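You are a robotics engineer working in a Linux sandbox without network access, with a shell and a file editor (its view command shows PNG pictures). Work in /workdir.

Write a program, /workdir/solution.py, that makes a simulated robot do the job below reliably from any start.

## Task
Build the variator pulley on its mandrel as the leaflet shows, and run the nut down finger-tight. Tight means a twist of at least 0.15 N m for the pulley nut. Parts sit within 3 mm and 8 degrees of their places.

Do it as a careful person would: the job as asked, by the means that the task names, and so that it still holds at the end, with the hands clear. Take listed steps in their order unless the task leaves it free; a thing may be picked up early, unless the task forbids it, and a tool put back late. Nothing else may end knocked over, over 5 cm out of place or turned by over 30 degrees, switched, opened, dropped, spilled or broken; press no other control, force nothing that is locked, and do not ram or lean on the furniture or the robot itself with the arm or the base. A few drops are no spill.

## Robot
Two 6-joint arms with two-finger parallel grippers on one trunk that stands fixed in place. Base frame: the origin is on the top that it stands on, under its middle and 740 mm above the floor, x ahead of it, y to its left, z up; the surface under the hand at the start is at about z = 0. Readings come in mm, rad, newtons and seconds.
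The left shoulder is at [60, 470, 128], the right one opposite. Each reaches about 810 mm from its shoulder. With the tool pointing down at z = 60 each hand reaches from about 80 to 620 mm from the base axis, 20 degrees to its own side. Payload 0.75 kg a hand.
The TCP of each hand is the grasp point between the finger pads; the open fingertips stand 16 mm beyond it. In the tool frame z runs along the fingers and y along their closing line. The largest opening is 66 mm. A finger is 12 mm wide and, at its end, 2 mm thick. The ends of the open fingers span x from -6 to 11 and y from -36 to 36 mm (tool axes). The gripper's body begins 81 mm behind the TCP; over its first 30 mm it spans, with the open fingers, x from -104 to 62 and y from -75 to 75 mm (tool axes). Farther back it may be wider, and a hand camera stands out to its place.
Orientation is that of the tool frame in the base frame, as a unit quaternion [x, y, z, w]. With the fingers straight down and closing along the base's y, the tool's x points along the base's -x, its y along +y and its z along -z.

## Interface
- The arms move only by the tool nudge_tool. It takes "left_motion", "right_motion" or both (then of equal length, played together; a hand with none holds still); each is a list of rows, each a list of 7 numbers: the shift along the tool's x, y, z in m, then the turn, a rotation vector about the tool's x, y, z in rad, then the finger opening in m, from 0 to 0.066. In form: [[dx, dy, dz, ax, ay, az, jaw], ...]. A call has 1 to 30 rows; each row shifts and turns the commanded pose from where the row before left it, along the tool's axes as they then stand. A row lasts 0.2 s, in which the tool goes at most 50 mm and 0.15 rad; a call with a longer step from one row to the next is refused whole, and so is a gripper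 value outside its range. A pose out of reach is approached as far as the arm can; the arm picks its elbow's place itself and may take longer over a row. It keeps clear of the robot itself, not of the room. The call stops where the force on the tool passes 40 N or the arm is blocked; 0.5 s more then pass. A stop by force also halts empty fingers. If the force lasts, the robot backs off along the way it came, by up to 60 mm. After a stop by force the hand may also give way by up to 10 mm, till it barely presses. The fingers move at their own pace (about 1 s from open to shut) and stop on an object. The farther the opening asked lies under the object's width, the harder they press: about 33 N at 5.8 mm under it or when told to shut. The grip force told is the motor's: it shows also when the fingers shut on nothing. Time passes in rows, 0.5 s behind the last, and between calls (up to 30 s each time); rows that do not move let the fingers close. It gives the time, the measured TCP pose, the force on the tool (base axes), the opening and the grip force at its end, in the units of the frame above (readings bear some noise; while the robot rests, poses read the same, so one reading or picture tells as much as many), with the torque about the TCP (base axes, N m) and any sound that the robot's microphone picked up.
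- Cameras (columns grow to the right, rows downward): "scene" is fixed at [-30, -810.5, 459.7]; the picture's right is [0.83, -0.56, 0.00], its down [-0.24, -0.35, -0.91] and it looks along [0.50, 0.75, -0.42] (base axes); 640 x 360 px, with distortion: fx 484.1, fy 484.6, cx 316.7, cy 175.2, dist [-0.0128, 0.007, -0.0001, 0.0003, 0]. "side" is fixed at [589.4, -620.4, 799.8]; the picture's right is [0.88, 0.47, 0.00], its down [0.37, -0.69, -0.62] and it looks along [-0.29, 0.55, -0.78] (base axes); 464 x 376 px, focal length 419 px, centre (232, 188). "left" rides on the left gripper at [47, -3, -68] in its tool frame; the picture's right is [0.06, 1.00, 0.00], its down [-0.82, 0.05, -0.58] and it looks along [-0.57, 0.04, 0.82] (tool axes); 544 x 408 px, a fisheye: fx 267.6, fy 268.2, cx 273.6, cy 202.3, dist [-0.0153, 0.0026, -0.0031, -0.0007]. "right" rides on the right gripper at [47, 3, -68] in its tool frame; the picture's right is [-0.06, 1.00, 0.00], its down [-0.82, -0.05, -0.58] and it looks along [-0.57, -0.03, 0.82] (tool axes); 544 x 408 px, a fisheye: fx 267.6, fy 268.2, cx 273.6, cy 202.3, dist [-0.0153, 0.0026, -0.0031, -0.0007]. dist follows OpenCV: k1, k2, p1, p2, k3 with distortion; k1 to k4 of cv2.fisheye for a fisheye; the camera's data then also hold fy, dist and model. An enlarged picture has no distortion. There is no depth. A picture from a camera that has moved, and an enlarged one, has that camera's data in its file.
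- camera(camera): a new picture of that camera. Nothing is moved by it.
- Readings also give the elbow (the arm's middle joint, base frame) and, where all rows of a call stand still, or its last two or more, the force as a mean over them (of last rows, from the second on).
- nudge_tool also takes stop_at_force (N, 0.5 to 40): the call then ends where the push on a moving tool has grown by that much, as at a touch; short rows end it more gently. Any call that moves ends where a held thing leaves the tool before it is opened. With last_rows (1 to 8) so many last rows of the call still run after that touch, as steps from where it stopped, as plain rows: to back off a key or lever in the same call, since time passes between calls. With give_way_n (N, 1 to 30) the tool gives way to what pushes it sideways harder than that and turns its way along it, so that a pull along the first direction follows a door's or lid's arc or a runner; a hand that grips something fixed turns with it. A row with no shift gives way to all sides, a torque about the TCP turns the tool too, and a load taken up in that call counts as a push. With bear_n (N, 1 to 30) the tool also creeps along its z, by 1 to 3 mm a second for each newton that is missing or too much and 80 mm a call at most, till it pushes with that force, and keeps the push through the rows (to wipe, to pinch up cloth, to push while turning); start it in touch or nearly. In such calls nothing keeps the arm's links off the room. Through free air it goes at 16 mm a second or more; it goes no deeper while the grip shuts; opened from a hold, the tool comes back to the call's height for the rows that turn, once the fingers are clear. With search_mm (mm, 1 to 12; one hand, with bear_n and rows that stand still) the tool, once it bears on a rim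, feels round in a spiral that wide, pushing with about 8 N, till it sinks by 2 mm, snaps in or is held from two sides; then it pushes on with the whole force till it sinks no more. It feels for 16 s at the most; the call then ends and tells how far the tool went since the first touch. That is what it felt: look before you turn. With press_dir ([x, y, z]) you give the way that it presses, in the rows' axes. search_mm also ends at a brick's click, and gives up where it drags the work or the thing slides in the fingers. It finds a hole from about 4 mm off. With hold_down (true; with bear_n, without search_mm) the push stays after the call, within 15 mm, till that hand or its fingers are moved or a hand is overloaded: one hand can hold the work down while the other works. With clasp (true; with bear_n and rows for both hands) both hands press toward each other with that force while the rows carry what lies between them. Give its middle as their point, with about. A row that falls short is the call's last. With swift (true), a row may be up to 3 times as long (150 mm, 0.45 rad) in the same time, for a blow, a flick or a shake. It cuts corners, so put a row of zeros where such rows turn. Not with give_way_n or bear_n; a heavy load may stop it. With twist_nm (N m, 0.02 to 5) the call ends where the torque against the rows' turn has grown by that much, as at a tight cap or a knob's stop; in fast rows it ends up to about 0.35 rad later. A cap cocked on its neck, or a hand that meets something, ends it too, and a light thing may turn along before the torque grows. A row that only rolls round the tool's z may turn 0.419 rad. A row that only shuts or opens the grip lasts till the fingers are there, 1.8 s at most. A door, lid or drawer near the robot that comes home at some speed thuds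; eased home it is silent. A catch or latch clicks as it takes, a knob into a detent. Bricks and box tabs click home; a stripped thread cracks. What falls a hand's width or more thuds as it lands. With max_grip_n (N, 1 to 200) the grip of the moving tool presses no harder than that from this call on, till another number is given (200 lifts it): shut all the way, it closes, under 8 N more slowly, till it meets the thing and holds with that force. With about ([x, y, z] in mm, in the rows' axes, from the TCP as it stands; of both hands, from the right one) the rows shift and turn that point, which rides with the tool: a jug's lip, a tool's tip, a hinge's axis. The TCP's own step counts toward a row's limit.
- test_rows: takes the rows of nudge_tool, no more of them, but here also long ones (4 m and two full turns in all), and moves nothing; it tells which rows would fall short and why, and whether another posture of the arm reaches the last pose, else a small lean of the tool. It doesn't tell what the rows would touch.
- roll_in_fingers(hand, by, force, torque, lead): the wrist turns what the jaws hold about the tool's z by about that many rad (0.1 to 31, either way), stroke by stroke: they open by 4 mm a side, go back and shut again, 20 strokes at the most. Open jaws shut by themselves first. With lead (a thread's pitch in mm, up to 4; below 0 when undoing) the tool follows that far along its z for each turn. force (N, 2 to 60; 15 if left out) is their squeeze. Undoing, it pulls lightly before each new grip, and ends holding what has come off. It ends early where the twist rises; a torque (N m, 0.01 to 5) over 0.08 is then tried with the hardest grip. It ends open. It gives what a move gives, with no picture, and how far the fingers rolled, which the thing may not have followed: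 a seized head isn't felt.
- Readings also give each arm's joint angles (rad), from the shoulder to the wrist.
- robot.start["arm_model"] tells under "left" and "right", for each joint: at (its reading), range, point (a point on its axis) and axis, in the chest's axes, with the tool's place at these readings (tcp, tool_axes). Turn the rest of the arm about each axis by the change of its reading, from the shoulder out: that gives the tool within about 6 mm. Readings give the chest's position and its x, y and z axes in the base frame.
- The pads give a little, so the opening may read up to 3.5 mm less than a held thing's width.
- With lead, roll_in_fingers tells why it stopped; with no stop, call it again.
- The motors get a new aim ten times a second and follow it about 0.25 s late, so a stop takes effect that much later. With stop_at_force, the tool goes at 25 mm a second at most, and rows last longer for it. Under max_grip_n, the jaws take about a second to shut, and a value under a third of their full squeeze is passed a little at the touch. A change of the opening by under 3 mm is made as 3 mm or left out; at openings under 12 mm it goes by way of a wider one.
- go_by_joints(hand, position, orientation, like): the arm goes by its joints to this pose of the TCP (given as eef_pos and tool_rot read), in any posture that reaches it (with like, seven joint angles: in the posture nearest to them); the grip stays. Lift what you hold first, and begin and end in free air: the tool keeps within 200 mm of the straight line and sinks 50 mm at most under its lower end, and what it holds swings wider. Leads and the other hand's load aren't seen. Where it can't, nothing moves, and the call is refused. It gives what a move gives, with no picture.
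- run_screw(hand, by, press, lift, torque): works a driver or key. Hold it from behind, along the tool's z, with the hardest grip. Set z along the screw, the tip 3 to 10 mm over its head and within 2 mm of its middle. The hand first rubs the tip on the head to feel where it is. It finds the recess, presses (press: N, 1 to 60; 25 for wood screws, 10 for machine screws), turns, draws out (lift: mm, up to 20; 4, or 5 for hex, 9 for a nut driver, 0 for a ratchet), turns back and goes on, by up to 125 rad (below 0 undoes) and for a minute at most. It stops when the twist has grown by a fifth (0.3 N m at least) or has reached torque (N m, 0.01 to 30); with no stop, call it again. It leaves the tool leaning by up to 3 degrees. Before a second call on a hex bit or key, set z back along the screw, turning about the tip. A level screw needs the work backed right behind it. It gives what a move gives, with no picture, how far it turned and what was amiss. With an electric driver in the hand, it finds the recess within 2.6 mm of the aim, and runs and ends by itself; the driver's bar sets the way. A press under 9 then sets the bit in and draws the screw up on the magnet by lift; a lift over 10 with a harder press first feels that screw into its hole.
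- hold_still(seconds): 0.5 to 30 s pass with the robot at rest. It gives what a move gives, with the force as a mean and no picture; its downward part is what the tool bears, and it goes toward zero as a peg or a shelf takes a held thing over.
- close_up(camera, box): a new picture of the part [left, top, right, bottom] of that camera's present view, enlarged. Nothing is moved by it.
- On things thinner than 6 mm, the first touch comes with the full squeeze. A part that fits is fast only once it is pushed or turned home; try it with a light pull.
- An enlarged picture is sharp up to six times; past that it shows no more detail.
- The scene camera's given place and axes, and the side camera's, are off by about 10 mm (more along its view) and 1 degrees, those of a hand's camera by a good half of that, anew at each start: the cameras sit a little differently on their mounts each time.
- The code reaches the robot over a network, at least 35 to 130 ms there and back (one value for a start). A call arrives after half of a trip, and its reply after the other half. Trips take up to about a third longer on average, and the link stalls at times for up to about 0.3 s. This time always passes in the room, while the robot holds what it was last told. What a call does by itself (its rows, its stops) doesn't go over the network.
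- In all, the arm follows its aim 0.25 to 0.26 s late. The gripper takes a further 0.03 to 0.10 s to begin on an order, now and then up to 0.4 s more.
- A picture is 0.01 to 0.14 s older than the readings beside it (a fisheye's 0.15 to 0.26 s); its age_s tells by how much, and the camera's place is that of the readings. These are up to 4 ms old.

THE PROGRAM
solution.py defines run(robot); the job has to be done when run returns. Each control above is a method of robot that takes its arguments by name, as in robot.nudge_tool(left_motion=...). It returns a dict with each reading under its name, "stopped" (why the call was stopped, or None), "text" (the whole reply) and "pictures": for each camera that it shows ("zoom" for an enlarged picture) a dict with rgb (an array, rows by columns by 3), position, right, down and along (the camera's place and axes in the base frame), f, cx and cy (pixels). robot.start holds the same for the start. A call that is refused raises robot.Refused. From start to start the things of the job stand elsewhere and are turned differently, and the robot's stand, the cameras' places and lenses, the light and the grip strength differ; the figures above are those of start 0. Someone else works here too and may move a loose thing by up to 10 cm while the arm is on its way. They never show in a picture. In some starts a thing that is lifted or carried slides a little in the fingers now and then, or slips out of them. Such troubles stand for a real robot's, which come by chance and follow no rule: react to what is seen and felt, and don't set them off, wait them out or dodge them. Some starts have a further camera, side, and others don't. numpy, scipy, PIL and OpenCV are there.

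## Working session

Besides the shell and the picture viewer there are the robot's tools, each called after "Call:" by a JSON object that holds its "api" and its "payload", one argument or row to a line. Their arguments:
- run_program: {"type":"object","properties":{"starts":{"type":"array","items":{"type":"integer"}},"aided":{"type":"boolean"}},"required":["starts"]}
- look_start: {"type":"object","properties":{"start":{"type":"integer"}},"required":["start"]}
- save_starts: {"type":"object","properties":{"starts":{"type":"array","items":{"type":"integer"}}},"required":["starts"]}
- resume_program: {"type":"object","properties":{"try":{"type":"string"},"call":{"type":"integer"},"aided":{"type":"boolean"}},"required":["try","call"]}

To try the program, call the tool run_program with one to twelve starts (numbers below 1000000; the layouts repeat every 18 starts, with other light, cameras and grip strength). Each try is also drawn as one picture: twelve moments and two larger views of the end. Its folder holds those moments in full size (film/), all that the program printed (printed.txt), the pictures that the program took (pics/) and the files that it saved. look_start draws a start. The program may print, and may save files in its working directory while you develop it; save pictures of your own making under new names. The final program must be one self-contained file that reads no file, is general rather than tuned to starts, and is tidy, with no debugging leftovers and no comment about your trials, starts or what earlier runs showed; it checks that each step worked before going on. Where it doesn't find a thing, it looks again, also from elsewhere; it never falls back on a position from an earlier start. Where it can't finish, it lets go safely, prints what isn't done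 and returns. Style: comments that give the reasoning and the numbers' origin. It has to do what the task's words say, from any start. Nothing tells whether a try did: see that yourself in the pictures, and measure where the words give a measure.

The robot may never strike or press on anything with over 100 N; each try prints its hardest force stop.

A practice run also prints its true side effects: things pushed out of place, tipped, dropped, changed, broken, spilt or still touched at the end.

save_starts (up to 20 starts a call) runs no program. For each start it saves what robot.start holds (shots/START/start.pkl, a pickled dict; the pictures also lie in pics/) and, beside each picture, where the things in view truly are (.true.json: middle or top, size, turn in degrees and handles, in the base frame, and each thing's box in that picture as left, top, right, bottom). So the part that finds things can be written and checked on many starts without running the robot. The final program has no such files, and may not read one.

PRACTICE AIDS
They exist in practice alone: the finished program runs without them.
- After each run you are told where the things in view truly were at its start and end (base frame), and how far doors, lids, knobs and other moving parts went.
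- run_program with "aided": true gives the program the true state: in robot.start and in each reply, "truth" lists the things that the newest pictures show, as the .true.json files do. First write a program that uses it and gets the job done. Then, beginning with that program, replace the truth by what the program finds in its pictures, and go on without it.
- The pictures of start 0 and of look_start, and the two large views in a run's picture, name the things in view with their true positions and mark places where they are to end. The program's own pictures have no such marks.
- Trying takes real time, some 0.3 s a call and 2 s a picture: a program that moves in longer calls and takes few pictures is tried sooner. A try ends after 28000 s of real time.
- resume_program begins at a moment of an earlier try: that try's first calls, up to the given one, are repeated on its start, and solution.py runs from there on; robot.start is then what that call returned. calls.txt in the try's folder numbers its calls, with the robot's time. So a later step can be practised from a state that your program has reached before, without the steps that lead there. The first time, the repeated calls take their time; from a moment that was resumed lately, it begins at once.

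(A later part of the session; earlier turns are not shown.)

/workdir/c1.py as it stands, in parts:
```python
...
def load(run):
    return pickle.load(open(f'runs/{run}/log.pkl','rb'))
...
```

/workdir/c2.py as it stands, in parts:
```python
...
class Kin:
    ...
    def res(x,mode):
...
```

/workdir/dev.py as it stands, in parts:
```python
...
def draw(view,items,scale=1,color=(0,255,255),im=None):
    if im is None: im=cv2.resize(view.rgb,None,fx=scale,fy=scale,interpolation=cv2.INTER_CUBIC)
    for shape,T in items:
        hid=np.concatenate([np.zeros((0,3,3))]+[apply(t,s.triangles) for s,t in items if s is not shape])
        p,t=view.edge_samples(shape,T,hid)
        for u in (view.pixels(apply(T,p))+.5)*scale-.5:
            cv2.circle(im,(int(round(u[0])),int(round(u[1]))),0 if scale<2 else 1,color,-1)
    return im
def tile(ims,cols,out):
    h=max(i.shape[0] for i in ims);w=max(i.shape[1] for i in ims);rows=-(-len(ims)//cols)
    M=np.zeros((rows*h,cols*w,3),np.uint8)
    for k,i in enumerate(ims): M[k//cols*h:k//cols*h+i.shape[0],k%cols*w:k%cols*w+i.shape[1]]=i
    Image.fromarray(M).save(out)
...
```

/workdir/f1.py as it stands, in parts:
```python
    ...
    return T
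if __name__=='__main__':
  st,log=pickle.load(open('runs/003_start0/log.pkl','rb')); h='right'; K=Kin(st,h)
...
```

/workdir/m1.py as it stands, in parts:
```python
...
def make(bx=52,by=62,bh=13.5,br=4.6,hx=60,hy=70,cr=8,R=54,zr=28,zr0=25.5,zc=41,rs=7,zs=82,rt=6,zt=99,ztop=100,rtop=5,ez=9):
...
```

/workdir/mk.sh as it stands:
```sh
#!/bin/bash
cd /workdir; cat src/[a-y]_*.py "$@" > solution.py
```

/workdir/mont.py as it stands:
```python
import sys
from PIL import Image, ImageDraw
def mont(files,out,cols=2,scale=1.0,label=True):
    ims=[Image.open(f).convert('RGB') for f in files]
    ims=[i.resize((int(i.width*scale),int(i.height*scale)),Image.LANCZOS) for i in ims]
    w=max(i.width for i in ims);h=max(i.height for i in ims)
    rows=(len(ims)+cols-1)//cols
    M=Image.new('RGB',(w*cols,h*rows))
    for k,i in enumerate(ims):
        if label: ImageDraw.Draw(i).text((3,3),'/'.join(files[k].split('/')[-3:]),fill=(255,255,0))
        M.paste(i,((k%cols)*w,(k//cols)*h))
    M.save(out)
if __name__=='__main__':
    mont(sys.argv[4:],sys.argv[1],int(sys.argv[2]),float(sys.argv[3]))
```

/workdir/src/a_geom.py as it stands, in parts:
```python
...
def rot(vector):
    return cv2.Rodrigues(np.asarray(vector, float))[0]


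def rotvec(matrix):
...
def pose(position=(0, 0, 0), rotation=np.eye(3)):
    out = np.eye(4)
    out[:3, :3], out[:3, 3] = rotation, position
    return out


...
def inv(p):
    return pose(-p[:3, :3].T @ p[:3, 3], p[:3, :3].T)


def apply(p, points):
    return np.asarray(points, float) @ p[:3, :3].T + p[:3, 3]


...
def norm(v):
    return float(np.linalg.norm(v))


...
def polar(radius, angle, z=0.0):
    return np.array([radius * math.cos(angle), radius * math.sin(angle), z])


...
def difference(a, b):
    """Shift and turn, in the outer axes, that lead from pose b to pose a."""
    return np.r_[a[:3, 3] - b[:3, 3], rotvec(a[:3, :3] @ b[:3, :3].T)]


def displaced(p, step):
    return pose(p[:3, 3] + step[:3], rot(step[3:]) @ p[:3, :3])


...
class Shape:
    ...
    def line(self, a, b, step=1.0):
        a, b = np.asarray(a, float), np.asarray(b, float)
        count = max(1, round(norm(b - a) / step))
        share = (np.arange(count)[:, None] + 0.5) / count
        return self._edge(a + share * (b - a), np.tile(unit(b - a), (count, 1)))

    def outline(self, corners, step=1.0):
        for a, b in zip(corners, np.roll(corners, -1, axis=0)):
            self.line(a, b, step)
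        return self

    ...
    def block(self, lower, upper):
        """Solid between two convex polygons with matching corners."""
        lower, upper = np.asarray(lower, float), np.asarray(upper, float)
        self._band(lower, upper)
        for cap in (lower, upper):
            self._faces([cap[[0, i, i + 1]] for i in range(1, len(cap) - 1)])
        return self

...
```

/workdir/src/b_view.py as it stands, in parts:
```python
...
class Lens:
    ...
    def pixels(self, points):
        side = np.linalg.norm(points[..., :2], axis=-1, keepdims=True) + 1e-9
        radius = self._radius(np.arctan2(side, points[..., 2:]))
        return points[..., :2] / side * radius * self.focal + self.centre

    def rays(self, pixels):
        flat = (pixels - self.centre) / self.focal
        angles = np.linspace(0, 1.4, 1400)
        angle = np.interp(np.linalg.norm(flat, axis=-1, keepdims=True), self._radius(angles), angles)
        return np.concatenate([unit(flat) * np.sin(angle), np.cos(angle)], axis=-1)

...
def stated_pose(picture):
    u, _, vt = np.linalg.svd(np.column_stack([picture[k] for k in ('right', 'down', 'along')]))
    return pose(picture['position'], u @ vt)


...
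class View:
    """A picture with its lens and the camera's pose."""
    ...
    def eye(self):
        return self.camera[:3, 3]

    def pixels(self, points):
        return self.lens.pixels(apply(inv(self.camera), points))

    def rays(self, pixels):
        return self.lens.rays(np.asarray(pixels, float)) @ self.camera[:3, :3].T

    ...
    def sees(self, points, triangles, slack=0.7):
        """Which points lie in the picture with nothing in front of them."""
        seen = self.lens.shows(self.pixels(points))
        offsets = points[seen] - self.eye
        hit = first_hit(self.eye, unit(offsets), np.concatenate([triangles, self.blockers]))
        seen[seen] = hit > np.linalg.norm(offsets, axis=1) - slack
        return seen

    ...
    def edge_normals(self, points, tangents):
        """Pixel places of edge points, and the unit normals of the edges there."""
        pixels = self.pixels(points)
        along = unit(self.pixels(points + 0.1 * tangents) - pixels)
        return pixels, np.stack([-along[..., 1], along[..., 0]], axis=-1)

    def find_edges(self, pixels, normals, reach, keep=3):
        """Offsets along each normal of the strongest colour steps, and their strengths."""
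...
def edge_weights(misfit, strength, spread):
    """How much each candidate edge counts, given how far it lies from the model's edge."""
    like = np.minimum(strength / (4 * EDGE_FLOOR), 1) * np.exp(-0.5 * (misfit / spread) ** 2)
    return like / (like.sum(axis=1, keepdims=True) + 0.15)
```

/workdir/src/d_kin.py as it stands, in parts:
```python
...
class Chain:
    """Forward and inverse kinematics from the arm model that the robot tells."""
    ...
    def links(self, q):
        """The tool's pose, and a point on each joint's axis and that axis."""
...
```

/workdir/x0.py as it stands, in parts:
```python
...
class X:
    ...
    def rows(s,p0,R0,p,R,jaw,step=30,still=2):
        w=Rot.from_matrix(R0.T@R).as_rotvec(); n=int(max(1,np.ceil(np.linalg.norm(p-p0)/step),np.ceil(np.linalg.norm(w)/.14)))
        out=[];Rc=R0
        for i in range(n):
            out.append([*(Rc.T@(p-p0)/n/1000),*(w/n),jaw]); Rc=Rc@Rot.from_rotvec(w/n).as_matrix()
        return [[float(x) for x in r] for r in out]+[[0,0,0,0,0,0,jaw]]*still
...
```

```bash
cd /workdir && cat runs/009_start3/out.txt | cut -c1-900; python3 mont.py v/a.png 5 0.6 $(ls runs/009_start3/pics/*zoom.png | head -20)
```

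```text
 t 41.7 cmd [ 420. -140.   32.] d [ 0.8   1.2   3.7   3.54 -2.73 -4.02] F [2.5 1.4 3.7] [2.14 1.56 3.51] None
down t 42.8 cmd [ 420. -140.   29.] d [ 0.9   1.4   3.4   2.67 -0.93 -4.02] F [0.2 0.2 3.9] [0.67 0.53 3.69] None
down t 44.0 cmd [ 420. -140.   26.] d [ 0.9   1.5   3.7   3.54 -2.73 -4.02] F [1.8 2.  4.4] [1.88 1.45 3.73] None
down t 45.2 cmd [ 420. -140.   23.] d [ 1.4   1.8   3.5   3.54 -2.73 -4.02] F [1.4 1.3 3.3] [1.71 1.56 3.9 ] None
down t 46.3 cmd [ 420. -140.   20.] d [ 1.2   1.8   3.5   3.54 -2.73 -4.02] F [1.7 1.1 4.4] [1.6  1.9  3.85] None
down t 47.5 cmd [ 420. -140.   17.] d [ 1.3   1.9   6.    4.41 -4.53 -4.02] F [1.3 0.9 9.5] [1.67 1.22 8.18] None
down t 48.7 cmd [ 420. -140.   14.] d [ 1.4   1.8   8.7   4.41 -4.53 -4.02] F [-4.4 -3.3 13.3] [-2.92 -3.24 12.57] None
down t 49.8 cmd [ 420. -140.   11.] d [ 1.4   1.8  11.6   4.41 -4.53 -4.02] F [-3.  -2.9 15.8] [-3.29 -2.91 16.38] None
down t 51.0 cmd [ 420. -140.    8.] d [ 1.4   1.8  14.6   4.41 -4.53 -4.02] F [-3.4 -2.5 21.3] [-3.79 -3.47 20.92] None
down t 52.1 cmd [ 420. -140.    5.] d [ 1.4   1.8  17.6   9.76 -6.4  -4.02] F [-3.5 -3.4 23.9] [-4.14 -3.5  24.  ] None
down t 53.3 cmd [ 420. -140.    2.] d [ 1.4   1.8  20.5  10.63 -8.2  -4.02] F [-5.1 -4.9 27.5] [-5.19 -4.92 28.44] None
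down t 54.5 cmd [ 420. -140.   -1.] d [  1.4    1.8   23.5   11.5  -10.    -4.02] F [-6.9 -6.5 34. ] [-7.26 -6.78 33.75] None
down t 55.5 cmd [ 420. -140.   -4.] d [  1.5    2.5   27.2   13.24 -13.6   -4.02] F [3.7 3.4 1.1] [-8.22 -7.87 38.98] stopped in row 3 (right hand): the force on the tool passed its limit at 46 N (the readings are from after the stop); the commanded pose is now the measured one
down t 56.7 cmd [ 420. -140.   -7.] d [  1.5    2.5   30.1   13.24 -13.6   -4.02] F [0.6 1.8 3.7] [1.24 1.03 3.56] None
down t 57.9 cmd [ 420. -140.  -10.] d [  1.6    2.5   33.    15.91 -14.53  -4.02] F [ 0.7  1.5 10.2] [1.08 1.45 8.93] None
up t 59.0 cmd [ 420. -140.   -7.] d [  1.6    2.5   30.1   15.91 -14.53  -4.02] F [0.2 1.9 4.8] [0.66 1.24 5.04] None
up t 60.2 cmd [ 420. -140.   -4.] d [  1.5    2.5   27.1   15.91 -14.53  -4.02] F [-0.5  0.3  0.3] [-0.53  0.39  0.02] None
up t 61.4 cmd [ 420. -140.   -1.] d [  1.1    2.4   24.4   12.37 -11.8   -4.02] F [-1.4 -0.5 -3.4] [-0.59  0.32 -2.85] None
up t 62.5 cmd [ 420. -140.    2.] d [-0.5   2.2  22.1   7.95 -7.26 -2.22] F [-0.9 -1.8 -3.5] [-1.57 -0.6  -4.56] None
side t 63.7 cmd [ 422. -140.    2.] d [-2.7   2.2  22.6   7.08 -5.46 -2.22] F [-5.2 -2.9 -2.7] [-4.52 -3.3  -3.91] None
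side t 64.8 cmd [ 424. -140.    2.] d [-1.6   1.6  25.   10.62 -8.19 -6.69] F [-8.5 -6.  -1.2] [-7.05 -6.48 -1.5 ] None
side t 66.1 cmd [ 426. -140.    2.] d [ -1.6    1.3   27.    11.49 -10.    -6.69] F [-7.9 -6.3 -0.3] [-8.02 -7.14 -0.81] None
side t 67.2 cmd [ 428. -140.    2.] d [ -1.4    1.1   28.5   13.23 -13.6   -6.69] F [-9.9 -9.4  0.1] [-9.21 -8.33 -0.33] None
side t 68.4 cmd [ 430. -140.    2.] d [ -1.8    1.8   29.    13.24 -13.6   -4.02] F [-9.4 -9.   0.4] [-9.34 -8.22 -0.21] None
side t 69.6 cmd [ 428. -140.    2.] d [  0.3    1.9   29.    13.24 -13.6   -4.02] F [-4.8 -3.2  1.9] [-5.07 -4.39  0.66] None
side t 70.7 cmd [ 426. -140.    2.] d [  2.3    1.9   28.9   13.24 -13.6   -4.02] F [2.1 0.8 1.3] [0.72 0.92 1.69] None
side t 71.9 cmd [ 424. -140.    2.] d [  4.     2.2   28.1   13.23 -13.6   -6.69] F [4.8 3.4 1.4] [5.44 4.32 1.55] None
side t 73.0 cmd [ 422. -140.    2.] d [ 2.4   1.9  24.6  10.63 -8.2  -4.02] F [6.9 6.9 0. ] [7.2  6.56 1.21] None
side t 74.2 cmd [ 420. -140.    2.] d [  4.3    1.9   24.7   12.36 -11.8   -6.69] F [11.2 10.   1.5] [11.12  9.47  1.63] None
side t 75.4 cmd [ 420. -138.    2.] d [  2.8    0.9   24.9    9.69 -10.87  -4.02] F [ 0.8  0.3 -1.5] [ 1.33  1.26 -1.2 ] None
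side t 76.5 cmd [ 420. -136.    2.] d [ 1.3  -0.2  25.1   8.82 -9.07 -4.02] F [-5.2 -5.  -1.3] [-5.11 -5.07 -1.43] None
side t 77.7 cmd [ 420. -134.    2.] d [ 0.6  -1.   25.6   8.82 -9.07 -4.02] F [-6.7 -7.  -0.9] [-7.19 -6.92 -1.3 ] None
side t 78.9 cmd [ 420. -132.    2.] d [  1.7   -0.5   28.7   12.37 -11.8   -4.02] F [-8.5 -7.8 -0.7] [-8.8  -8.99 -0.11] None
side t 80.0 cmd [ 420. -130.    2.] d [  1.8   -0.6   29.1   12.37 -11.8   -4.02] F [-8.7 -8.5 -0.5] [-9.17 -8.89 -0.34] None
side t 81.2 cmd [ 420. -132.    2.] d [  1.8    1.5   29.1   13.24 -13.6   -4.02] F [-3.7 -3.2  1.1] [-3.79 -3.62  0.94] None
side t 82.4 cmd [ 420. -134.    2.] d [  1.8    3.5   29.    12.37 -11.8   -4.02] F [2.  1.2 2.5] [1.5  1.39 1.8 ] None
side t 83.5 cmd [ 420. -136.    2.] d [  1.7    4.3   27.8   12.37 -11.8   -4.02] F [5.3 4.9 1.2] [5.3  5.13 1.64] None
side t 84.7 cmd [ 420. -138.    2.] d [ 0.5   3.3  24.4   6.15 -8.14 -4.02] F [7.1 8.1 0.4] [7.33 7.02 0.21] None
side t 85.8 cmd [ 420. -140.    2.] d [-0.4   3.4  22.5   4.41 -4.53 -4.02] F [ 8.3  8.  -0.7] [ 8.64  8.43 -0.57] None
clear t 87.2 cmd [ 420. -140.   50.] d [-2.3   1.2  13.5  -4.35  9.01 -4.02] F [ 0.   0.6 -5.3] [-0.05  0.32 -5.42] None
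stop5 t 88.5 cmd [ 420. -140.  -20.] d [-0.5   2.8  81.6   7.08 -5.47 -4.02] F [-1.8 -1.3 -1. ] [0] stopped in row 4 (right hand): the force on the tool changed by as much as was asked; the commanded pose now lies on the row's line, as far along as the tool got
t: 88.5
left_eef_pos: [392.0, 43.0, 200.1]
left_tool_rot: [0.875, -0.484, -0.002, 0.004]
left_contact_force: [2.5, -3.2, 1.9]
left_wrist_torque: [0.22, 0.2, 0.01]
left_grip_width: 2.1
left_finger_force: 0.1
left_joint angles: [0.908, 0.86, 0.0, 0.297, 0.009, 1.984, 3.04]
left_elbow: [224.1, 260.1, 279.0]
right_eef_pos: [419.5, -137.2, 61.6]
right_tool_rot: [-0.433, 0.901, 0.002, 0.004]
right_contact_force: [-1.8, -1.3, -1.0]
right_wrist_torque: [0.21, -0.14, -0.03]
right_grip_width: 0.0
right_finger_force: 0.2
right_joint angles: [0.747, 0.534, 0.0, 1.36, 0.002, 1.241, -0.15]
right_elbow: [210.0, -331.8, 356.0]
right joints allow a turn about the tool's z of: [3.142, -2.793]
chest position: [-0.0, -0.0, 128.0]
chest axes: [[1.0, 0.0, 0.0], [0.0, 1.0, 0.0], [0.0, 0.0, 1.0]]
stops so far: 1, the hardest at 46 N
stopped in row 4 (right hand): the force on the tool changed by as much as was asked; the commanded pose now lies on the row's line, as far along as the tool got
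still t 89.7 cmd [ 420. -140.  -20.] d [  0.5    3.3   81.1    9.69 -10.87  -4.02] F [9.1 7.4 0.6] [ 3.9   3.81 -0.49] None
up40 t 91.1 cmd [ 420. -140.   20.] d [-3.    0.8  72.8  -1.74  3.6  -2.22] F [ 0.   0.6 -6.6] [ 0.8   0.35 -5.23] None
down25 t 92.2 cmd [ 420. -140.   -5.] d [  1.1    3.5   89.    21.19 -20.87  -4.02] F [0.4 1.3 2.7] [3.02 2.73 3.27] None
bear4 t 94.4 cmd [ 421.1 -136.5   84. ] d [  0.3   -0.2  -19.7   -2.67   0.94  -0.02] F [0.8 1.6 4.5] [1.35 1.43 3.94] None
t: 94.4
left_eef_pos: [392.1, 42.9, 199.6]
left_tool_rot: [0.875, -0.484, -0.002, 0.004]
left_contact_force: [2.8, -2.6, 2.0]
left_mean force: [2.86, -3.34, 1.71]
left_wrist_torque: [0.2, 0.15, -0.03]
left_grip_width: 2.1
left_finger_force: 0.0
left_joint angles: [0.908, 0.859, 0.0, 0.298, 0.009, 1.983, 3.04]
left_elbow: [224.1, 260.1, 279.0]
right_eef_pos: [421.4, -136.7, 64.3]
right_tool_rot: [-0.433, 0.901, 0.004, 0.013]
right_contact_force: [0.8, 1.6, 4.5]
right_mean force: [1.35, 1.43, 3.94]
right_wrist_torque: [-0.19, 0.19, -0.01]
right_grip_width: 0.0
right_finger_force: 0.0
right_joint angles: [0.745, 0.522, 0.0, 1.368, 0.0, 1.223, -0.152]
right_elbow: [207.9, -334.2, 358.1]
right joints allow a turn about the tool's z of: [3.142, -2.793]
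chest position: [-0.0, -0.0, 128.0]
chest axes: [[1.0, 0.0, 0.0], [0.0, 1.0, 0.0], [0.0, 0.0, 1.0]]
stops so far: 1, the hardest at 46 N
still t 95.6 cmd [ 421.1 -136.5   84. ] d [  0.    -0.5  -20.8   -2.67   0.94  -0.02] F [-0.7  0.1  2.9] [0.5  0.71 3.4 ] None
up40 t 96.9 cmd [ 421.1 -136.5  124. ] d [ -1.8   -2.8  -37.3  -26.42  27.26   0.01] F [ 2.2  1.9 -5.1] [ 0.67  1.01 -5.67] None
down25 t 98.1 cmd [ 421.1 -136.5   99. ] d [  1.    -0.8  -22.4   -3.54   2.74  -0.01] F [3.8 2.9 2.5] [4.08 3.31 2.72] None
search t 118.9 cmd [ 422.1 -137.3   76.6] d [ -0.8   -0.6  -53.6    9.74  -1.99   6.34] F [-10.2  -8.1  11. ] [1.6  1.03 8.4 ] None
t: 118.9
left_eef_pos: [392.0, 43.0, 195.5]
left_tool_rot: [0.875, -0.484, -0.005, 0.002]
left_contact_force: [3.6, -4.4, -0.1]
left_mean force: [4.84, -6.21, 1.28]
left_wrist_torque: [0.07, 0.07, 0.0]
left_grip_width: 2.1
left_finger_force: 0.1
left_joint angles: [0.906, 0.848, 0.0, 0.333, 0.009, 1.965, 3.04]
left_elbow: [222.9, 262.0, 282.0]
right_eef_pos: [421.3, -137.9, 23.0]
right_tool_rot: [-0.436, 0.9, 0.008, 0.015]
right_contact_force: [-10.2, -8.1, 11.0]
right_mean force: [1.6, 1.03, 8.4]
right_wrist_torque: [0.01, -0.11, -0.05]
right_grip_width: 0.0
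right_finger_force: 0.0
right_joint angles: [0.742, 0.569, 0.0, 1.436, 0.007, 1.103, -0.164]
right_elbow: [215.9, -327.0, 348.9]
right joints allow a turn about the tool's z of: [3.142, -2.793]
the right tool went since the first touch: [-2.7, -1.4, 0.1]
chest position: [-0.0, -0.0, 128.0]
chest axes: [[1.0, 0.0, 0.0002], [0.0, 1.0, -0.0001], [-0.0002, 0.0001, 1.0]]
stops so far: 1, the hardest at 46 N
up t 120.8 cmd [ 422.1 -137.3  226.6] d [ -1.3   -3.8  -73.5  -20.3   19.09   1.79] F [-0.6 -0.9 -6.3] [ 0.53  0.74 -5.  ] None
{'stopped': None, 'text': "right hand would fall short: row 1 (row 1: the arm would meet the robot's body; short by 204.0 mm and 0.384 rad; no clear posture reaches the last pose from here)", 'right hand would fall short': "row 1 (row 1: the arm would meet the robot's body; short by 204.0 mm and 0.384 rad; no clear posture reaches the last pose from here)", 'pictures': {}}
```

View /workdir/v/a.png

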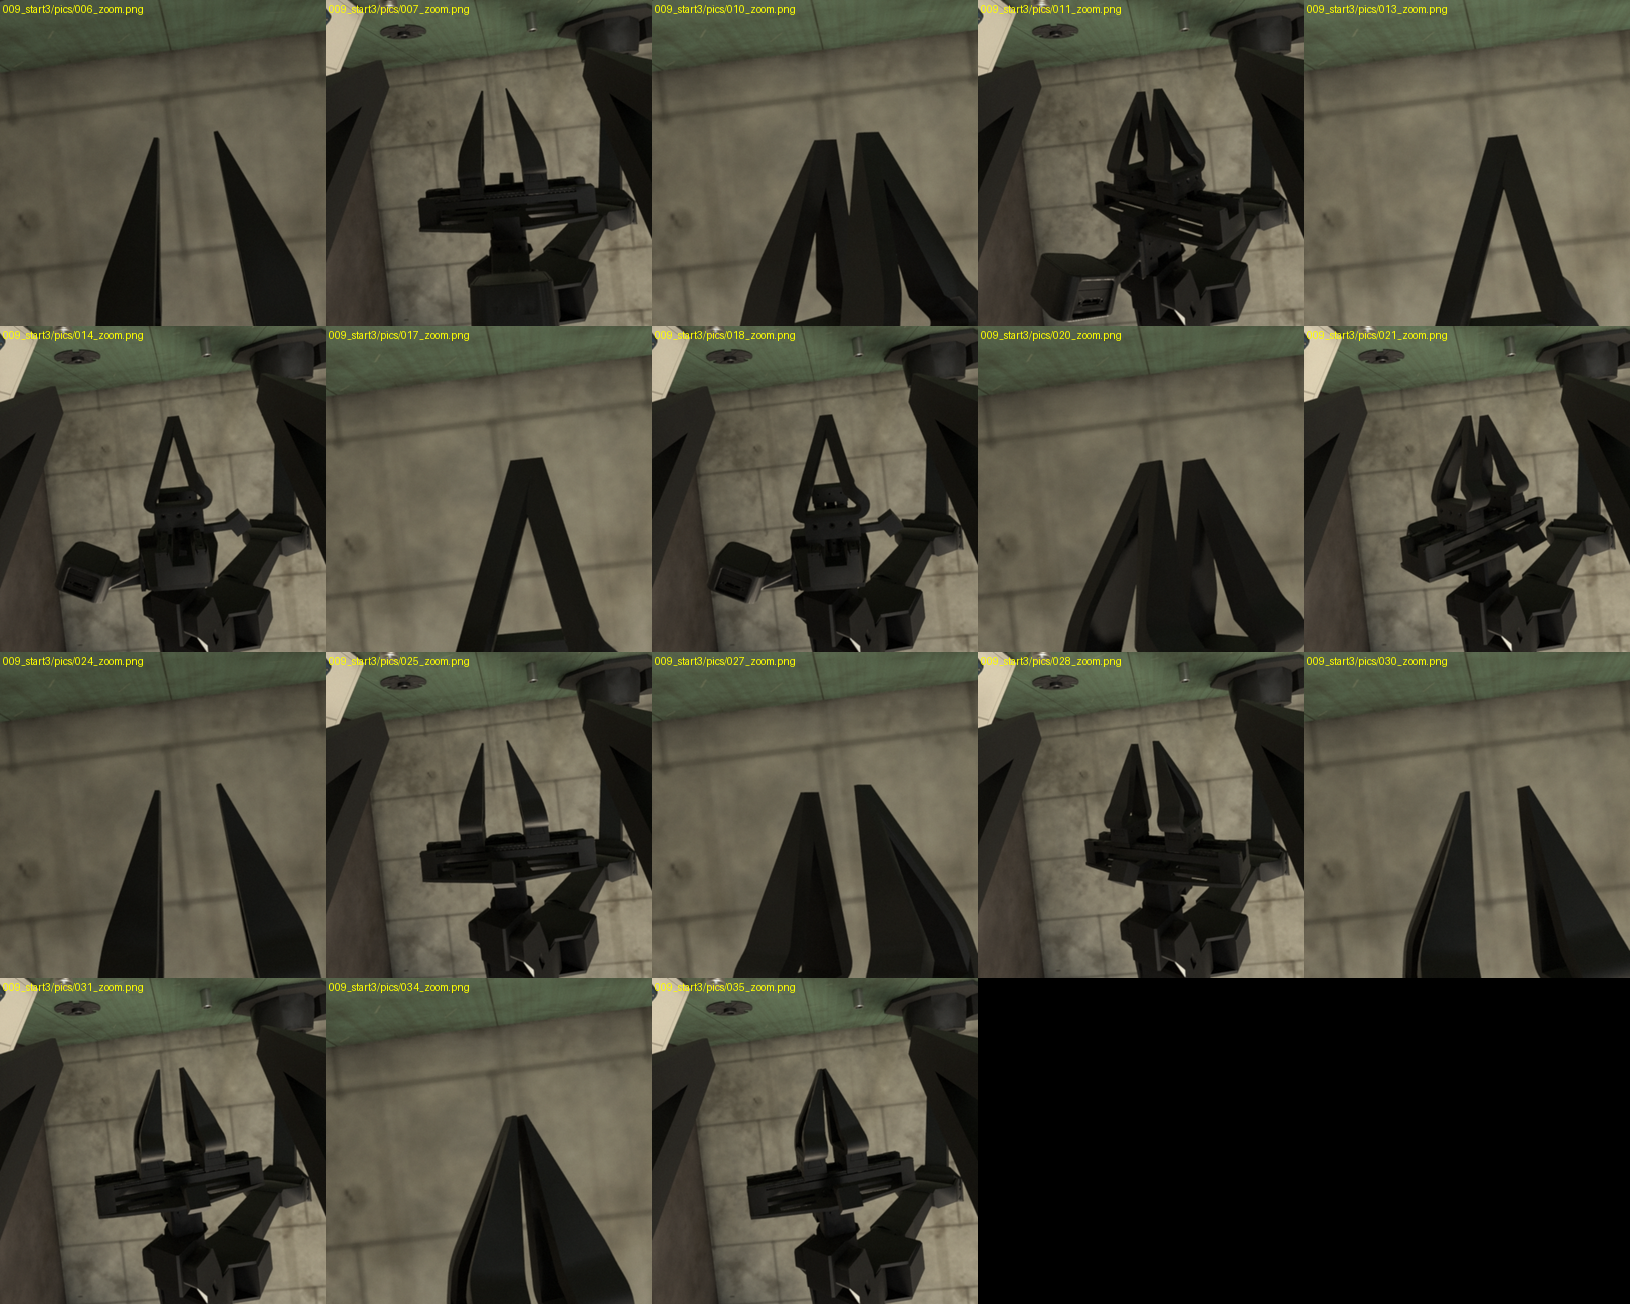

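```bash
cd /workdir && cat > m5.py <<'E'
from dev import *
def finger(jaw,x0=-6,x1=6,t=2,si=.05,so=.3,sa=.24,sb=.24,zt=16,g=0,L=45,wz=16,wa=.24,wx=0):
    s=Shape()
    for sg in(1,-1):
        def ring(d): return np.array([(x0-sa*d,sg*(jaw/2+g+si*d),zt-d),(x1+sb*d,sg*(jaw/2+g+si*d),zt-d),(x1+sb*d,sg*(jaw/2+g+t+so*d),zt-d),(x0-sa*d,sg*(jaw/2+g+t+so*d),zt-d)])
        a,b=ring(0),ring(L)
        s.block(a,ring(70)).outline(a,.41)
        for p,q in zip(a,b): s.line(p,q,1.03)
        for k in(1,-1):
            s.line((wx,sg*(jaw/2+g+si*wz),zt-wz),(wx+k*wa*(L-wz),sg*(jaw/2+g+si*L),zt-L),1.03)
    return s
def sfit(make,par,free,views,jaws,poses,group,reaches,verbose=True):
    par=dict(par); poses=[p.copy() for p in poses]
    for reach in reaches:
        n=len(free)+6*len(poses); rows=[]
        for v,jaw,gi in zip(views,jaws,group):
            sh=make(jaw,**par); T=poses[gi]
            P,Tn=sh.points,sh.tangents; seen=v.sees(apply(T,P),apply(T,sh.triangles),.3)
            P,Tn=P[seen],Tn[seen]
            px,nr=v.edge_normals(apply(T,P),Tn@T[:3,:3].T); off,st=v.find_edges(px,nr,reach)
            J=np.zeros((len(P),n))
            for j,k in enumerate(free):
                P2=make(jaw,**{**par,k:par[k]+1e-5}).points
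                if len(P2)==len(seen): J[:,j]=np.sum((v.pixels(apply(T,P2[seen]))-px)*nr,1)/1e-5
            for j in range(6):
                d=np.zeros(6);d[j]=1e-4
                J[:,len(free)+6*gi+j]=np.sum((v.pixels(apply(displaced(T,d),P))-px)*nr,1)/1e-4
            rows.append((J,off,st))
        J,off,st=[np.vstack(a) for a in zip(*rows)]
        x=np.zeros(n); damp=np.r_[[1000 if k[0]=='s' or k=='wa' else .1 for k in free],np.tile([.01,.01,.01,1000,1000,1000],len(poses))]
        for sp in [reach/2,reach/2,reach/3,reach/3,reach/4,reach/4]:
            sp=max(sp,.7); w=edge_weights(off-(J@x)[:,None],st,sp); ws=w.sum(1)
            x=np.linalg.solve(J.T@(J*ws[:,None])/sp**2+np.diag(damp),J.T@(w*off).sum(1)/sp**2)
        for j,k in enumerate(free): par[k]+=x[j]
        poses=[displaced(T,x[len(free)+6*i:][:6]) for i,T in enumerate(poses)]
    C=np.linalg.inv(J.T@(J*ws[:,None])/sp**2+np.diag(damp))
    if verbose: print('match',ws.mean().round(2),'rms',np.sqrt((w*(off-(J@x)[:,None])**2).sum()/w.sum()).round(2),{k:(round(float(par[k]),3),round(float(C[j,j]**.5),3)) for j,k in enumerate(free)})
    return par,poses
import inspect
par={k:v.default for k,v in inspect.signature(finger).parameters.items() if k!='jaw'}
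if __name__=='__main__':
    st,log=pickle.load(open('runs/009_start3/log.pkl','rb'))
    V=[];jaws=[];poses=[]
    tips=[(187,134),(195,135),(199,135),(200,132),(195,134),(188,135),(185,136),(190,137)]
    for (jaw,yaw,r,p),tp in zip(log[0:16:2],tips):
        v=View(p,stated_pose(p)); T=pose(r['left_eef_pos'],Rotation.from_quat(r['left_tool_rot']).as_matrix())
        tip=apply(T,(0,0,16)); T[:3,3]+=v.eye+v.rays(np.array(tp)/.6)*norm(tip-v.eye)-tip
        V.append(v);jaws.append(r['left_grip_width']);poses.append(T)
    g=list(range(8))
    par,poses=sfit(finger,par,[],V,jaws,poses,g,[24,16,12])
    par,poses=sfit(finger,par,['x1','t','si','so','sa','sb'],V,jaws,poses,g,[16,12,8,8,6,4,3,3])
    tile([draw(v,[(finger(j,**par),T)],1,im=(255*(v.rgb/255.)**.5).astype(np.uint8))[180:,100:480] for v,j,T in zip(V,jaws,poses)],4,'v/a.png')
E
OMP_NUM_THREADS=1 python3 m5.py
```

```text
match 0.75 rms 2.78 {}
match 0.62 rms 0.63 {'x1': (5.027, 0.065), 't': (1.6, 0.029), 'si': (0.099, 0.001), 'so': (0.443, 0.001), 'sa': (0.244, 0.002), 'sb': (0.302, 0.002)}
```

View /workdir/v/a.png

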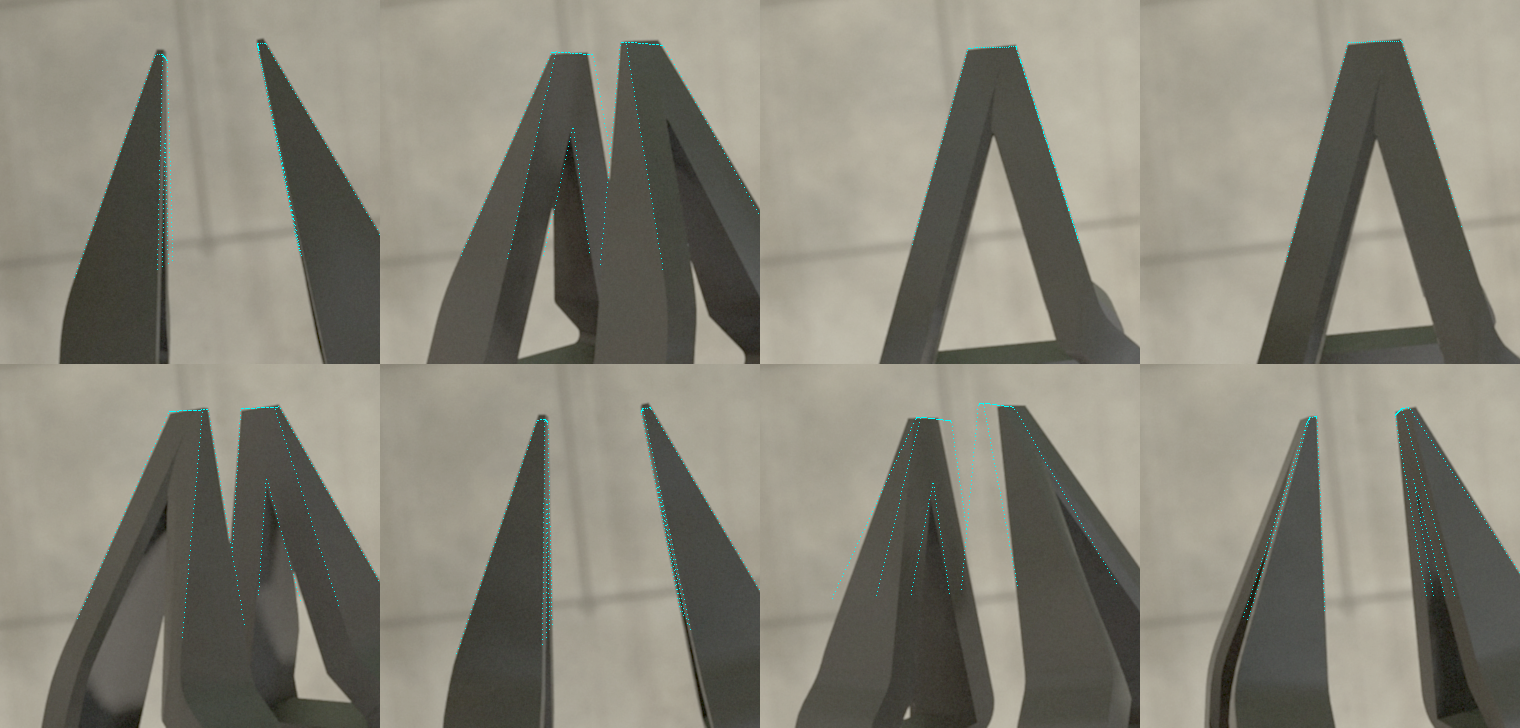

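```bash
cd /workdir && python3 - <<'E'
from dev import *
st=pickle.load(open('shots/3/start.pkl','rb'))
for h in('right','left'):
    m=st['arm_model'][h]; print(m)
    K=Chain(st,h); T,P,A=K.links(np.zeros(6)); np.set_printoptions(precision=4); print(T,P,A,sep='\n')
print([ (t['name'],t['size']) for t in json.load(open('shots/3/pics/000_right.true.json'))['things'] if t['name']=='leaflet'])
print(st.keys())
E
cat runs/009_start3/calls.txt | tail -3; ls -la --time-style=full-iso runs/008_start3 runs/009_start3 | grep -E "solution|film.png"
```

```text
{'at': [0.86219, 0.04974, 0.0, 1.22086, 0.00157, 1.88461, 0.85765], 'range': [[-3.05433, 3.05433], [-1.81514, 1.22173], [0.0, 0.0], [0.03491, 3.10669], [-3.05433, 3.05433], [-1.8326, 2.19911], [-3.05433, 3.05433]], 'point': [[60.0, -470.0, -48.0], [60.0, -470.0, 0.0], [60.0, -470.0, 0.0], [108.4, -413.5, 296.7], [232.7, -268.5, 355.8], [294.9, -195.9, 385.4], [293.9, -196.9, 280.7]], 'axis': [[0.0, 0.0, 1.0], [-0.7593, 0.6508, 0.0], [0.0, 0.0, 0.0], [-0.7593, 0.6508, 0.0], [0.6217, 0.7253, 0.2957], [-0.7596, 0.6504, 0.0015], [-0.0101, -0.0094, -0.9999]], 'slides': [False, False, False, False, False, False, False], 'tcp': [293.0, -197.8, 185.7], 'tool_axes': [[-0.9999, -0.0042, 0.0093], [-0.0043, 0.9999, -0.0094], [-0.0093, -0.0094, -0.9999]]}
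[[   1.       -0.0008   -0.0007  119.4988]
 [   0.0008    1.        0.0001 -470.0181]
 [   0.0007   -0.0001    1.      927.7495]
 [   0.        0.        0.        1.    ]]
[[  60.     -470.       80.    ]
 [  60.     -470.      128.    ]
 [ 119.5525 -469.9798  428.032 ]
 [ 119.5715 -469.9948  627.9527]
 [ 119.5653 -469.9752  728.0315]
 [ 119.5495 -470.0196  832.741 ]]
[[ 0.      0.      1.    ]
 [-0.      1.      0.    ]
 [-0.      1.     -0.    ]
 [ 0.     -0.      1.    ]
 [-0.      1.     -0.    ]
 [ 0.0001  0.0001  1.    ]]
{'at': [1.09729, 0.64944, 0.0, 0.49812, 0.00105, 2.00992, 1.09153], 'range': [[-3.05433, 3.05433], [-1.81514, 1.22173], [0.0, 0.0], [0.03491, 3.10669], [-3.05433, 3.05433], [-1.8326, 2.19911], [-3.05433, 3.05433]], 'point': [[60.0, 470.0, -48.0], [60.0, 470.0, 0.0], [60.0, 470.0, 0.0], [164.3, 266.3, 203.0], [247.5, 104.0, 285.1], [289.1, 22.9, 326.2], [288.2, 24.3, 221.5]], 'axis': [[0.0, 0.0, -1.0], [0.89, 0.456, 0.0], [0.0, 0.0, 0.0], [0.89, 0.456, 0.0], [-0.4157, 0.8115, -0.4107], [0.8902, 0.4556, -0.0009], [0.0081, -0.0137, 0.9999]], 'slides': [False, False, False, False, False, False, False], 'tcp': [287.5, 25.6, 126.5], 'tool_axes': [[-1.0, 0.0055, 0.0073], [0.0056, 0.9999, 0.0137], [-0.0073, 0.0137, -0.9999]]}
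[[  1.       0.0007  -0.0008 119.4348]
 [ -0.0007   1.      -0.0001 469.9357]
 [  0.0008   0.0001   1.     927.7878]
 [  0.       0.       0.       1.    ]]
[[ 60.     470.      80.    ]
 [ 60.     470.     128.    ]
 [119.4987 469.9386 428.0685]
 [119.55   469.9778 628.0783]
 [119.5117 470.0202 728.0632]
 [119.5044 469.9471 832.7764]]
[[ 0.      0.     -1.    ]
 [ 0.      1.      0.    ]
 [ 0.      1.     -0.    ]
 [-0.      0.0001 -1.    ]
 [-0.      1.      0.    ]
 [ 0.      0.0001 -1.    ]]
[('leaflet', [420.0, 193.0, 265.0])]
dict_keys(['stopped', 'text', 't', 'left_eef_pos', 'left_tool_rot', 'left_contact_force', 'left_wrist_torque', 'left_grip_width', 'left_finger_force', 'left_joint angles', 'left_elbow', 'right_eef_pos', 'right_tool_rot', 'right_contact_force', 'right_wrist_torque', 'right_grip_width', 'right_finger_force', 'right_joint angles', 'right_elbow', 'chest position', 'chest axes', 'pictures', 'arm_model'])
82 118.9 s nudge_tool
83 120.8 s nudge_tool
84 120.9 s test_rows
-rw-r--r--  1 agent agent 1376130 1970-01-01 00:00:00.000000000 +0000 film.png
-rw-r--r--  1 agent agent   19051 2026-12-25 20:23:28.590950370 +0000 solution.py
-rw-r--r--  1 agent agent  1322783 1970-01-01 00:00:00.000000000 +0000 film.png
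-rw-r--r--  1 agent agent    19480 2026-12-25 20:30:01.326205099 +0000 solution.py
```

```bash
cd /workdir && mkdir -p old && cp src/d_kin.py old/d_kin_old.py && mv c2.py c3.py c4.py f1.py m1.py x0.py cal_*.pkl old/ && cat > src/d_kin.py <<'E'


# --------------------------------------------------------------------------
# The arm's geometry: a two-link arm on a turntable, with a ball wrist.
# --------------------------------------------------------------------------

BASE, SHOULDER, ELBOW, FOREARM, WRIST, ROLL = range(6)
MOVING = [0, 1, 3, 4, 5, 6]               # the readings list seven joints; the third is fixed
JOINT_AXES = np.array([Z, Y, Y, Z, Y, Z])  # with the arm stretched straight up


def round_y(angle):
    c, s = math.cos(angle), math.sin(angle)
    return np.array([[c, 0, s], [0, 1, 0], [-s, 0, c]])


def round_z(angle):
    c, s = math.cos(angle), math.sin(angle)
    return np.array([[c, -s, 0], [s, c, 0], [0, 0, 1]])


class Chain:
    """Kinematics of one arm. Angles count the same way for both; the left one's readings are mirrored."""

    def __init__(self, start, side):
        model = start['arm_model'][side]
        points = np.array(model['point'])[MOVING]
        mirror = np.sign(model['axis'][0][2])
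        self.signs = np.array([mirror, 1, 1, mirror, 1, mirror])
        self.limits = np.array(model['range'])[MOVING]
        self.shoulder = points[SHOULDER] + start['chest position']
        base, shoulder = (np.array(model['at'])[MOVING] * self.signs)[:2]
        self.upper = (round_z(base) @ round_y(shoulder)).T @ (points[ELBOW] - points[SHOULDER]) * (1, 0, 1)
        self.lower = norm(points[WRIST] - points[ELBOW])
        self.hand = norm(model['tcp'] - points[WRIST])

    def links(self, q):
        """The tool's pose, and a point on each joint's axis and that axis."""
        table = round_z(q[BASE])
        elbow = self.shoulder + table @ round_y(q[SHOULDER]) @ self.upper
        forearm = table @ round_y(q[SHOULDER] + q[ELBOW]) @ round_z(q[FOREARM])
        wrist = elbow + self.lower * forearm[:, 2]
        tool = forearm @ round_y(q[WRIST]) @ round_z(q[ROLL])
        return (pose(wrist + self.hand * tool[:, 2], tool),
                np.array([self.shoulder, self.shoulder, elbow, wrist, wrist, wrist]),
                np.array([Z, table[:, 1], table[:, 1], forearm[:, 2], forearm[:, 1], tool[:, 2]]))

    def forward(self, q):
        return self.links(q)[0]

    def jacobian(self, q):
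        tool, points, axes = self.links(q)
        return tool, np.vstack([np.cross(axes, tool[:3, 3] - points).T, axes.T])

    def inverse(self, tool):
        """Joint angles with the elbow up, or None if the wrist would be out of reach."""
        x, y, z = tool[:3, 3] - self.hand * tool[:3, 2] - self.shoulder
        upper, lean = norm(self.upper), math.atan2(self.upper[0], self.upper[2])
        cosine = (x * x + y * y + z * z - upper ** 2 - self.lower ** 2) / (2 * upper * self.lower)
        if abs(cosine) > 1:
            return None
        base, bend = math.atan2(y, x), math.acos(cosine)
        shoulder = (math.atan2(math.hypot(x, y), z) - lean
                    - math.atan2(self.lower * math.sin(bend), upper + self.lower * cosine))
        m = (round_z(base) @ round_y(shoulder + bend + lean)).T @ tool[:3, :3]
        return np.array([base, shoulder, bend + lean, math.atan2(m[1, 2], m[0, 2]),
                         math.acos(np.clip(m[2, 2], -1, 1)), math.atan2(m[2, 1], -m[2, 0])])
E
cat > x1.py <<'E'
import pickle,time,sys
np.set_printoptions(precision=2,suppress=True,linewidth=200)
OUT=open('out.txt','w')
def say(*a): print(*a,file=OUT,flush=True)
DOWN=np.diag([-1.,1,-1])
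class A:
    def __init__(s,robot,h):
        s.r=robot;s.h=h;s.k=Chain(robot.start,h);s.take(robot.start);s.C=s.T.copy();s.jaw=.066;s.log=[]
    def take(s,r):
        h=s.h;s.last=r;s.T=pose(r[h+'_eef_pos'],Rotation.from_quat(r[h+'_tool_rot']).as_matrix());q=np.array(r[h+'_joint angles'])[MOVING]*s.k.signs
        T0,J=s.k.jacobian(q); J=J[:3]; s.res=s.T[:3,3]-T0[:3,3]
        s.q=q+np.linalg.solve(J.T@J/.06**2+np.eye(6)/.0003**2,J.T@s.res/.06**2)
    @property
    def qc(s): return s.k.inverse(s.C)
    def poses(s,Ts,**k):
        rows=[]
        for T in Ts:
            d=inv(s.C)@T; rows.append([*map(float,d[:3,3]/1000),*map(float,rotvec(d)),s.jaw]); s.C=T
        for i in range(0,len(rows),30): r=s.r.nudge_tool(**{s.h+'_motion':rows[i:i+30]},**k)
        s.take(r); s.log.append((s.qc,s.q,r['t'],r[s.h+'_contact_force'],s.res)); return r
    def joints(s,qs,**k): return s.poses([s.k.forward(q) for q in qs],**k)
    def line(s,T,step=30,still=2,**k):
        d=difference(T,s.C); n=int(max(1,np.ceil(norm(d[:3])/step),np.ceil(norm(d[3:])/.13)))
        return s.poses([displaced(s.C,d*(i+1)/n) for i in range(n)]+[T]*still,**k)
    def sync(s):
        t=s.last['t']; r=s.r.go_by_joints(hand=s.h,position=s.last[s.h+'_eef_pos'],orientation=s.last[s.h+'_tool_rot']); s.C=s.T.copy(); s.take(r); say('sync',r['t']-t,difference(s.T,s.C),r['stopped'])
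E
cat > e.py <<'E'
def run(robot):
    rs=np.random.RandomState(0); res=[]; t0=time.time()
    L=A(robot,'left');R=A(robot,'right')
    for a,sg in((R,-1),(L,1)):
        a.sync(); a.line(pose(a.C[:3,3]*[1,1,0]+Z*270,DOWN)); a.line(pose((300,sg*430,260),DOWN))
    half=np.array([3.5,14,4,2,3.5,3])/1000; small=np.array([.4,.5,.7,1.5,1.5,2])/1000
    for a,sg in((R,-1),(L,1)):
      for trial in range(4):
        dist=[450,560,500,540][trial]; az=-sg*rs.uniform(.9,1.1); G=pose(a.k.shoulder*[1,1,0]+polar(dist,az,125),rot(Z*(az+rs.uniform(-1.5,1.5)))@DOWN)
        for name,gain,kick,still in [('A',.7,0,0),('B',.7,.7,0),('C',1,.7,1),('D',.6,1,1)]:
            up=lambda z,b=0: displaced(G,np.r_[polar(-b,az,z),0,0,0])
            a.line(displaced(up(50,40),np.r_[rs.randn(2)*15,0,0,0,rs.randn()*.2]),still=0)
            q_old=a.q; a.line(up(15)); prev=a.k.inverse(up(15)); last=np.sign(prev-q_old); E=[difference(a.k.forward(a.q),up(15))]
            for z in (12,9,6,3.5,1.5,-1,-4):
                qt=a.k.inverse(up(z)); want=qt-a.q; d=np.where(np.abs(want)>small,np.sign(want),last)
                step=np.where(np.abs(want)>small,qt-prev+gain*(prev-a.q),0)+kick*half*(d-last)
                a.joints([a.qc+step]*(1+still)); last=d; prev=qt
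                E.append(difference(a.k.forward(a.q),up(z)))
            res.append((a.h,dist,name,az,np.array(E)))
      a.line(pose((300,sg*430,260),DOWN))
    say(time.time()-t0,a.last['t'])
    pickle.dump((res,R.log,L.log),open('res.pkl','wb'))
E
./mk.sh x1.py e.py
```

```text
(no output)
```

Call:
{"api": "run_program", "payload": {
  "starts": [4,22]
}}

```text
start 4: the program ran to its end; ended at 308 s after 296 calls; force stops 0; side effects: none; picture: runs/010_start4/film.png
truly, at the start (base frame, mm): steel bush middle [341.0, -57.0, 17.0], turned -154.0 degrees; sliding pulley face middle [226.0, 158.0, 19.0], turned 113.0 degrees; ramp plate middle [248.0, 351.0, 5.0], turned -109.0 degrees; roller weight middle [141.0, -220.0, 17.0], turned -90.0 degrees; roller weight middle [141.0, -265.0, 17.0], turned -90.0 degrees; roller weight middle [141.0, -310.0, 17.0], turned -90.0 degrees; roller weight middle [179.0, -220.0, 17.0], turned -90.0 degrees; roller weight middle [179.0, -265.0, 17.0], turned -90.0 degrees; roller weight middle [179.0, -310.0, 17.0], turned -90.0 degrees; slide guide middle [333.0, -330.0, 10.0], turned 138.0 degrees; slide guide middle [144.0, -128.0, 10.0], turned -39.0 degrees; slide guide middle [321.0, -257.0, 10.0], turned 113.0 degrees; thick washer middle [267.0, -344.0, 18.0], turned -90.0 degrees; pulley nut middle [344.0, -107.0, 7.0], turned -93.0 degrees; leaflet middle [489.0, -97.0, 133.0], turned -90.0 degrees
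truly, at the end (base frame, mm): steel bush middle [341.0, -57.0, 17.0], turned -154.0 degrees; sliding pulley face middle [226.0, 158.0, 19.0], turned 113.0 degrees; ramp plate middle [248.0, 351.0, 5.0], turned -109.0 degrees; roller weight middle [141.0, -220.0, 17.0], turned -90.0 degrees; roller weight middle [141.0, -265.0, 17.0], turned -90.0 degrees; roller weight middle [141.0, -310.0, 17.0], turned -90.0 degrees; roller weight middle [179.0, -220.0, 17.0], turned -90.0 degrees; roller weight middle [179.0, -265.0, 17.0], turned -90.0 degrees; roller weight middle [179.0, -310.0, 17.0], turned -90.0 degrees; slide guide middle [333.0, -330.0, 10.0], turned 138.0 degrees; slide guide middle [144.0, -128.0, 10.0], turned -39.0 degrees; slide guide middle [321.0, -257.0, 10.0], turned 113.0 degrees; thick washer middle [267.0, -344.0, 18.0], turned -90.0 degrees; pulley nut middle [344.0, -107.0, 7.0], turned -93.0 degrees; leaflet middle [489.0, -97.0, 133.0], turned -90.0 degrees

start 22: the program ran to its end; ended at 312 s after 296 calls; force stops 0; side effects: none; picture: runs/010_start22/film.png
truly, at the start (base frame, mm): steel bush middle [341.0, -57.0, 17.0], turned -154.0 degrees; sliding pulley face middle [226.0, 158.0, 19.0], turned 113.0 degrees; ramp plate middle [248.0, 351.0, 5.0], turned -109.0 degrees; roller weight middle [141.0, -220.0, 17.0], turned -90.0 degrees; roller weight middle [141.0, -265.0, 17.0], turned -90.0 degrees; roller weight middle [141.0, -310.0, 17.0], turned -90.0 degrees; roller weight middle [179.0, -220.0, 17.0], turned -90.0 degrees; roller weight middle [179.0, -265.0, 17.0], turned -90.0 degrees; roller weight middle [179.0, -310.0, 17.0], turned -90.0 degrees; slide guide middle [333.0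, -330.0, 10.0], turned 138.0 degrees; slide guide middle [144.0, -128.0, 10.0], turned -39.0 degrees; slide guide middle [321.0, -257.0, 10.0], turned 113.0 degrees; thick washer middle [267.0, -344.0, 18.0], turned -90.0 degrees; pulley nut middle [344.0, -107.0, 7.0], turned -93.0 degrees; leaflet middle [489.0, -97.0, 133.0], turned -90.0 degrees
truly, at the end (base frame, mm): steel bush middle [341.0, -57.0, 17.0], turned -154.0 degrees; sliding pulley face middle [226.0, 158.0, 19.0], turned 113.0 degrees; ramp plate middle [248.0, 351.0, 5.0], turned -109.0 degrees; roller weight middle [141.0, -220.0, 17.0], turned -90.0 degrees; roller weight middle [141.0, -265.0, 17.0], turned -90.0 degrees; roller weight middle [141.0, -310.0, 17.0], turned -90.0 degrees; roller weight middle [179.0, -220.0, 17.0], turned -90.0 degrees; roller weight middle [179.0, -265.0, 17.0], turned -90.0 degrees; roller weight middle [179.0, -310.0, 17.0], turned -90.0 degrees; slide guide middle [333.0, -330.0, 10.0], turned 138.0 degrees; slide guide middle [144.0, -128.0, 10.0], turned -39.0 degrees; slide guide middle [321.0, -257.0, 10.0], turned 113.0 degrees; thick washer middle [267.0, -344.0, 18.0], turned -90.0 degrees; pulley nut middle [344.0, -107.0, 7.0], turned -93.0 degrees; leaflet middle [489.0, -97.0, 133.0], turned -90.0 degrees
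```

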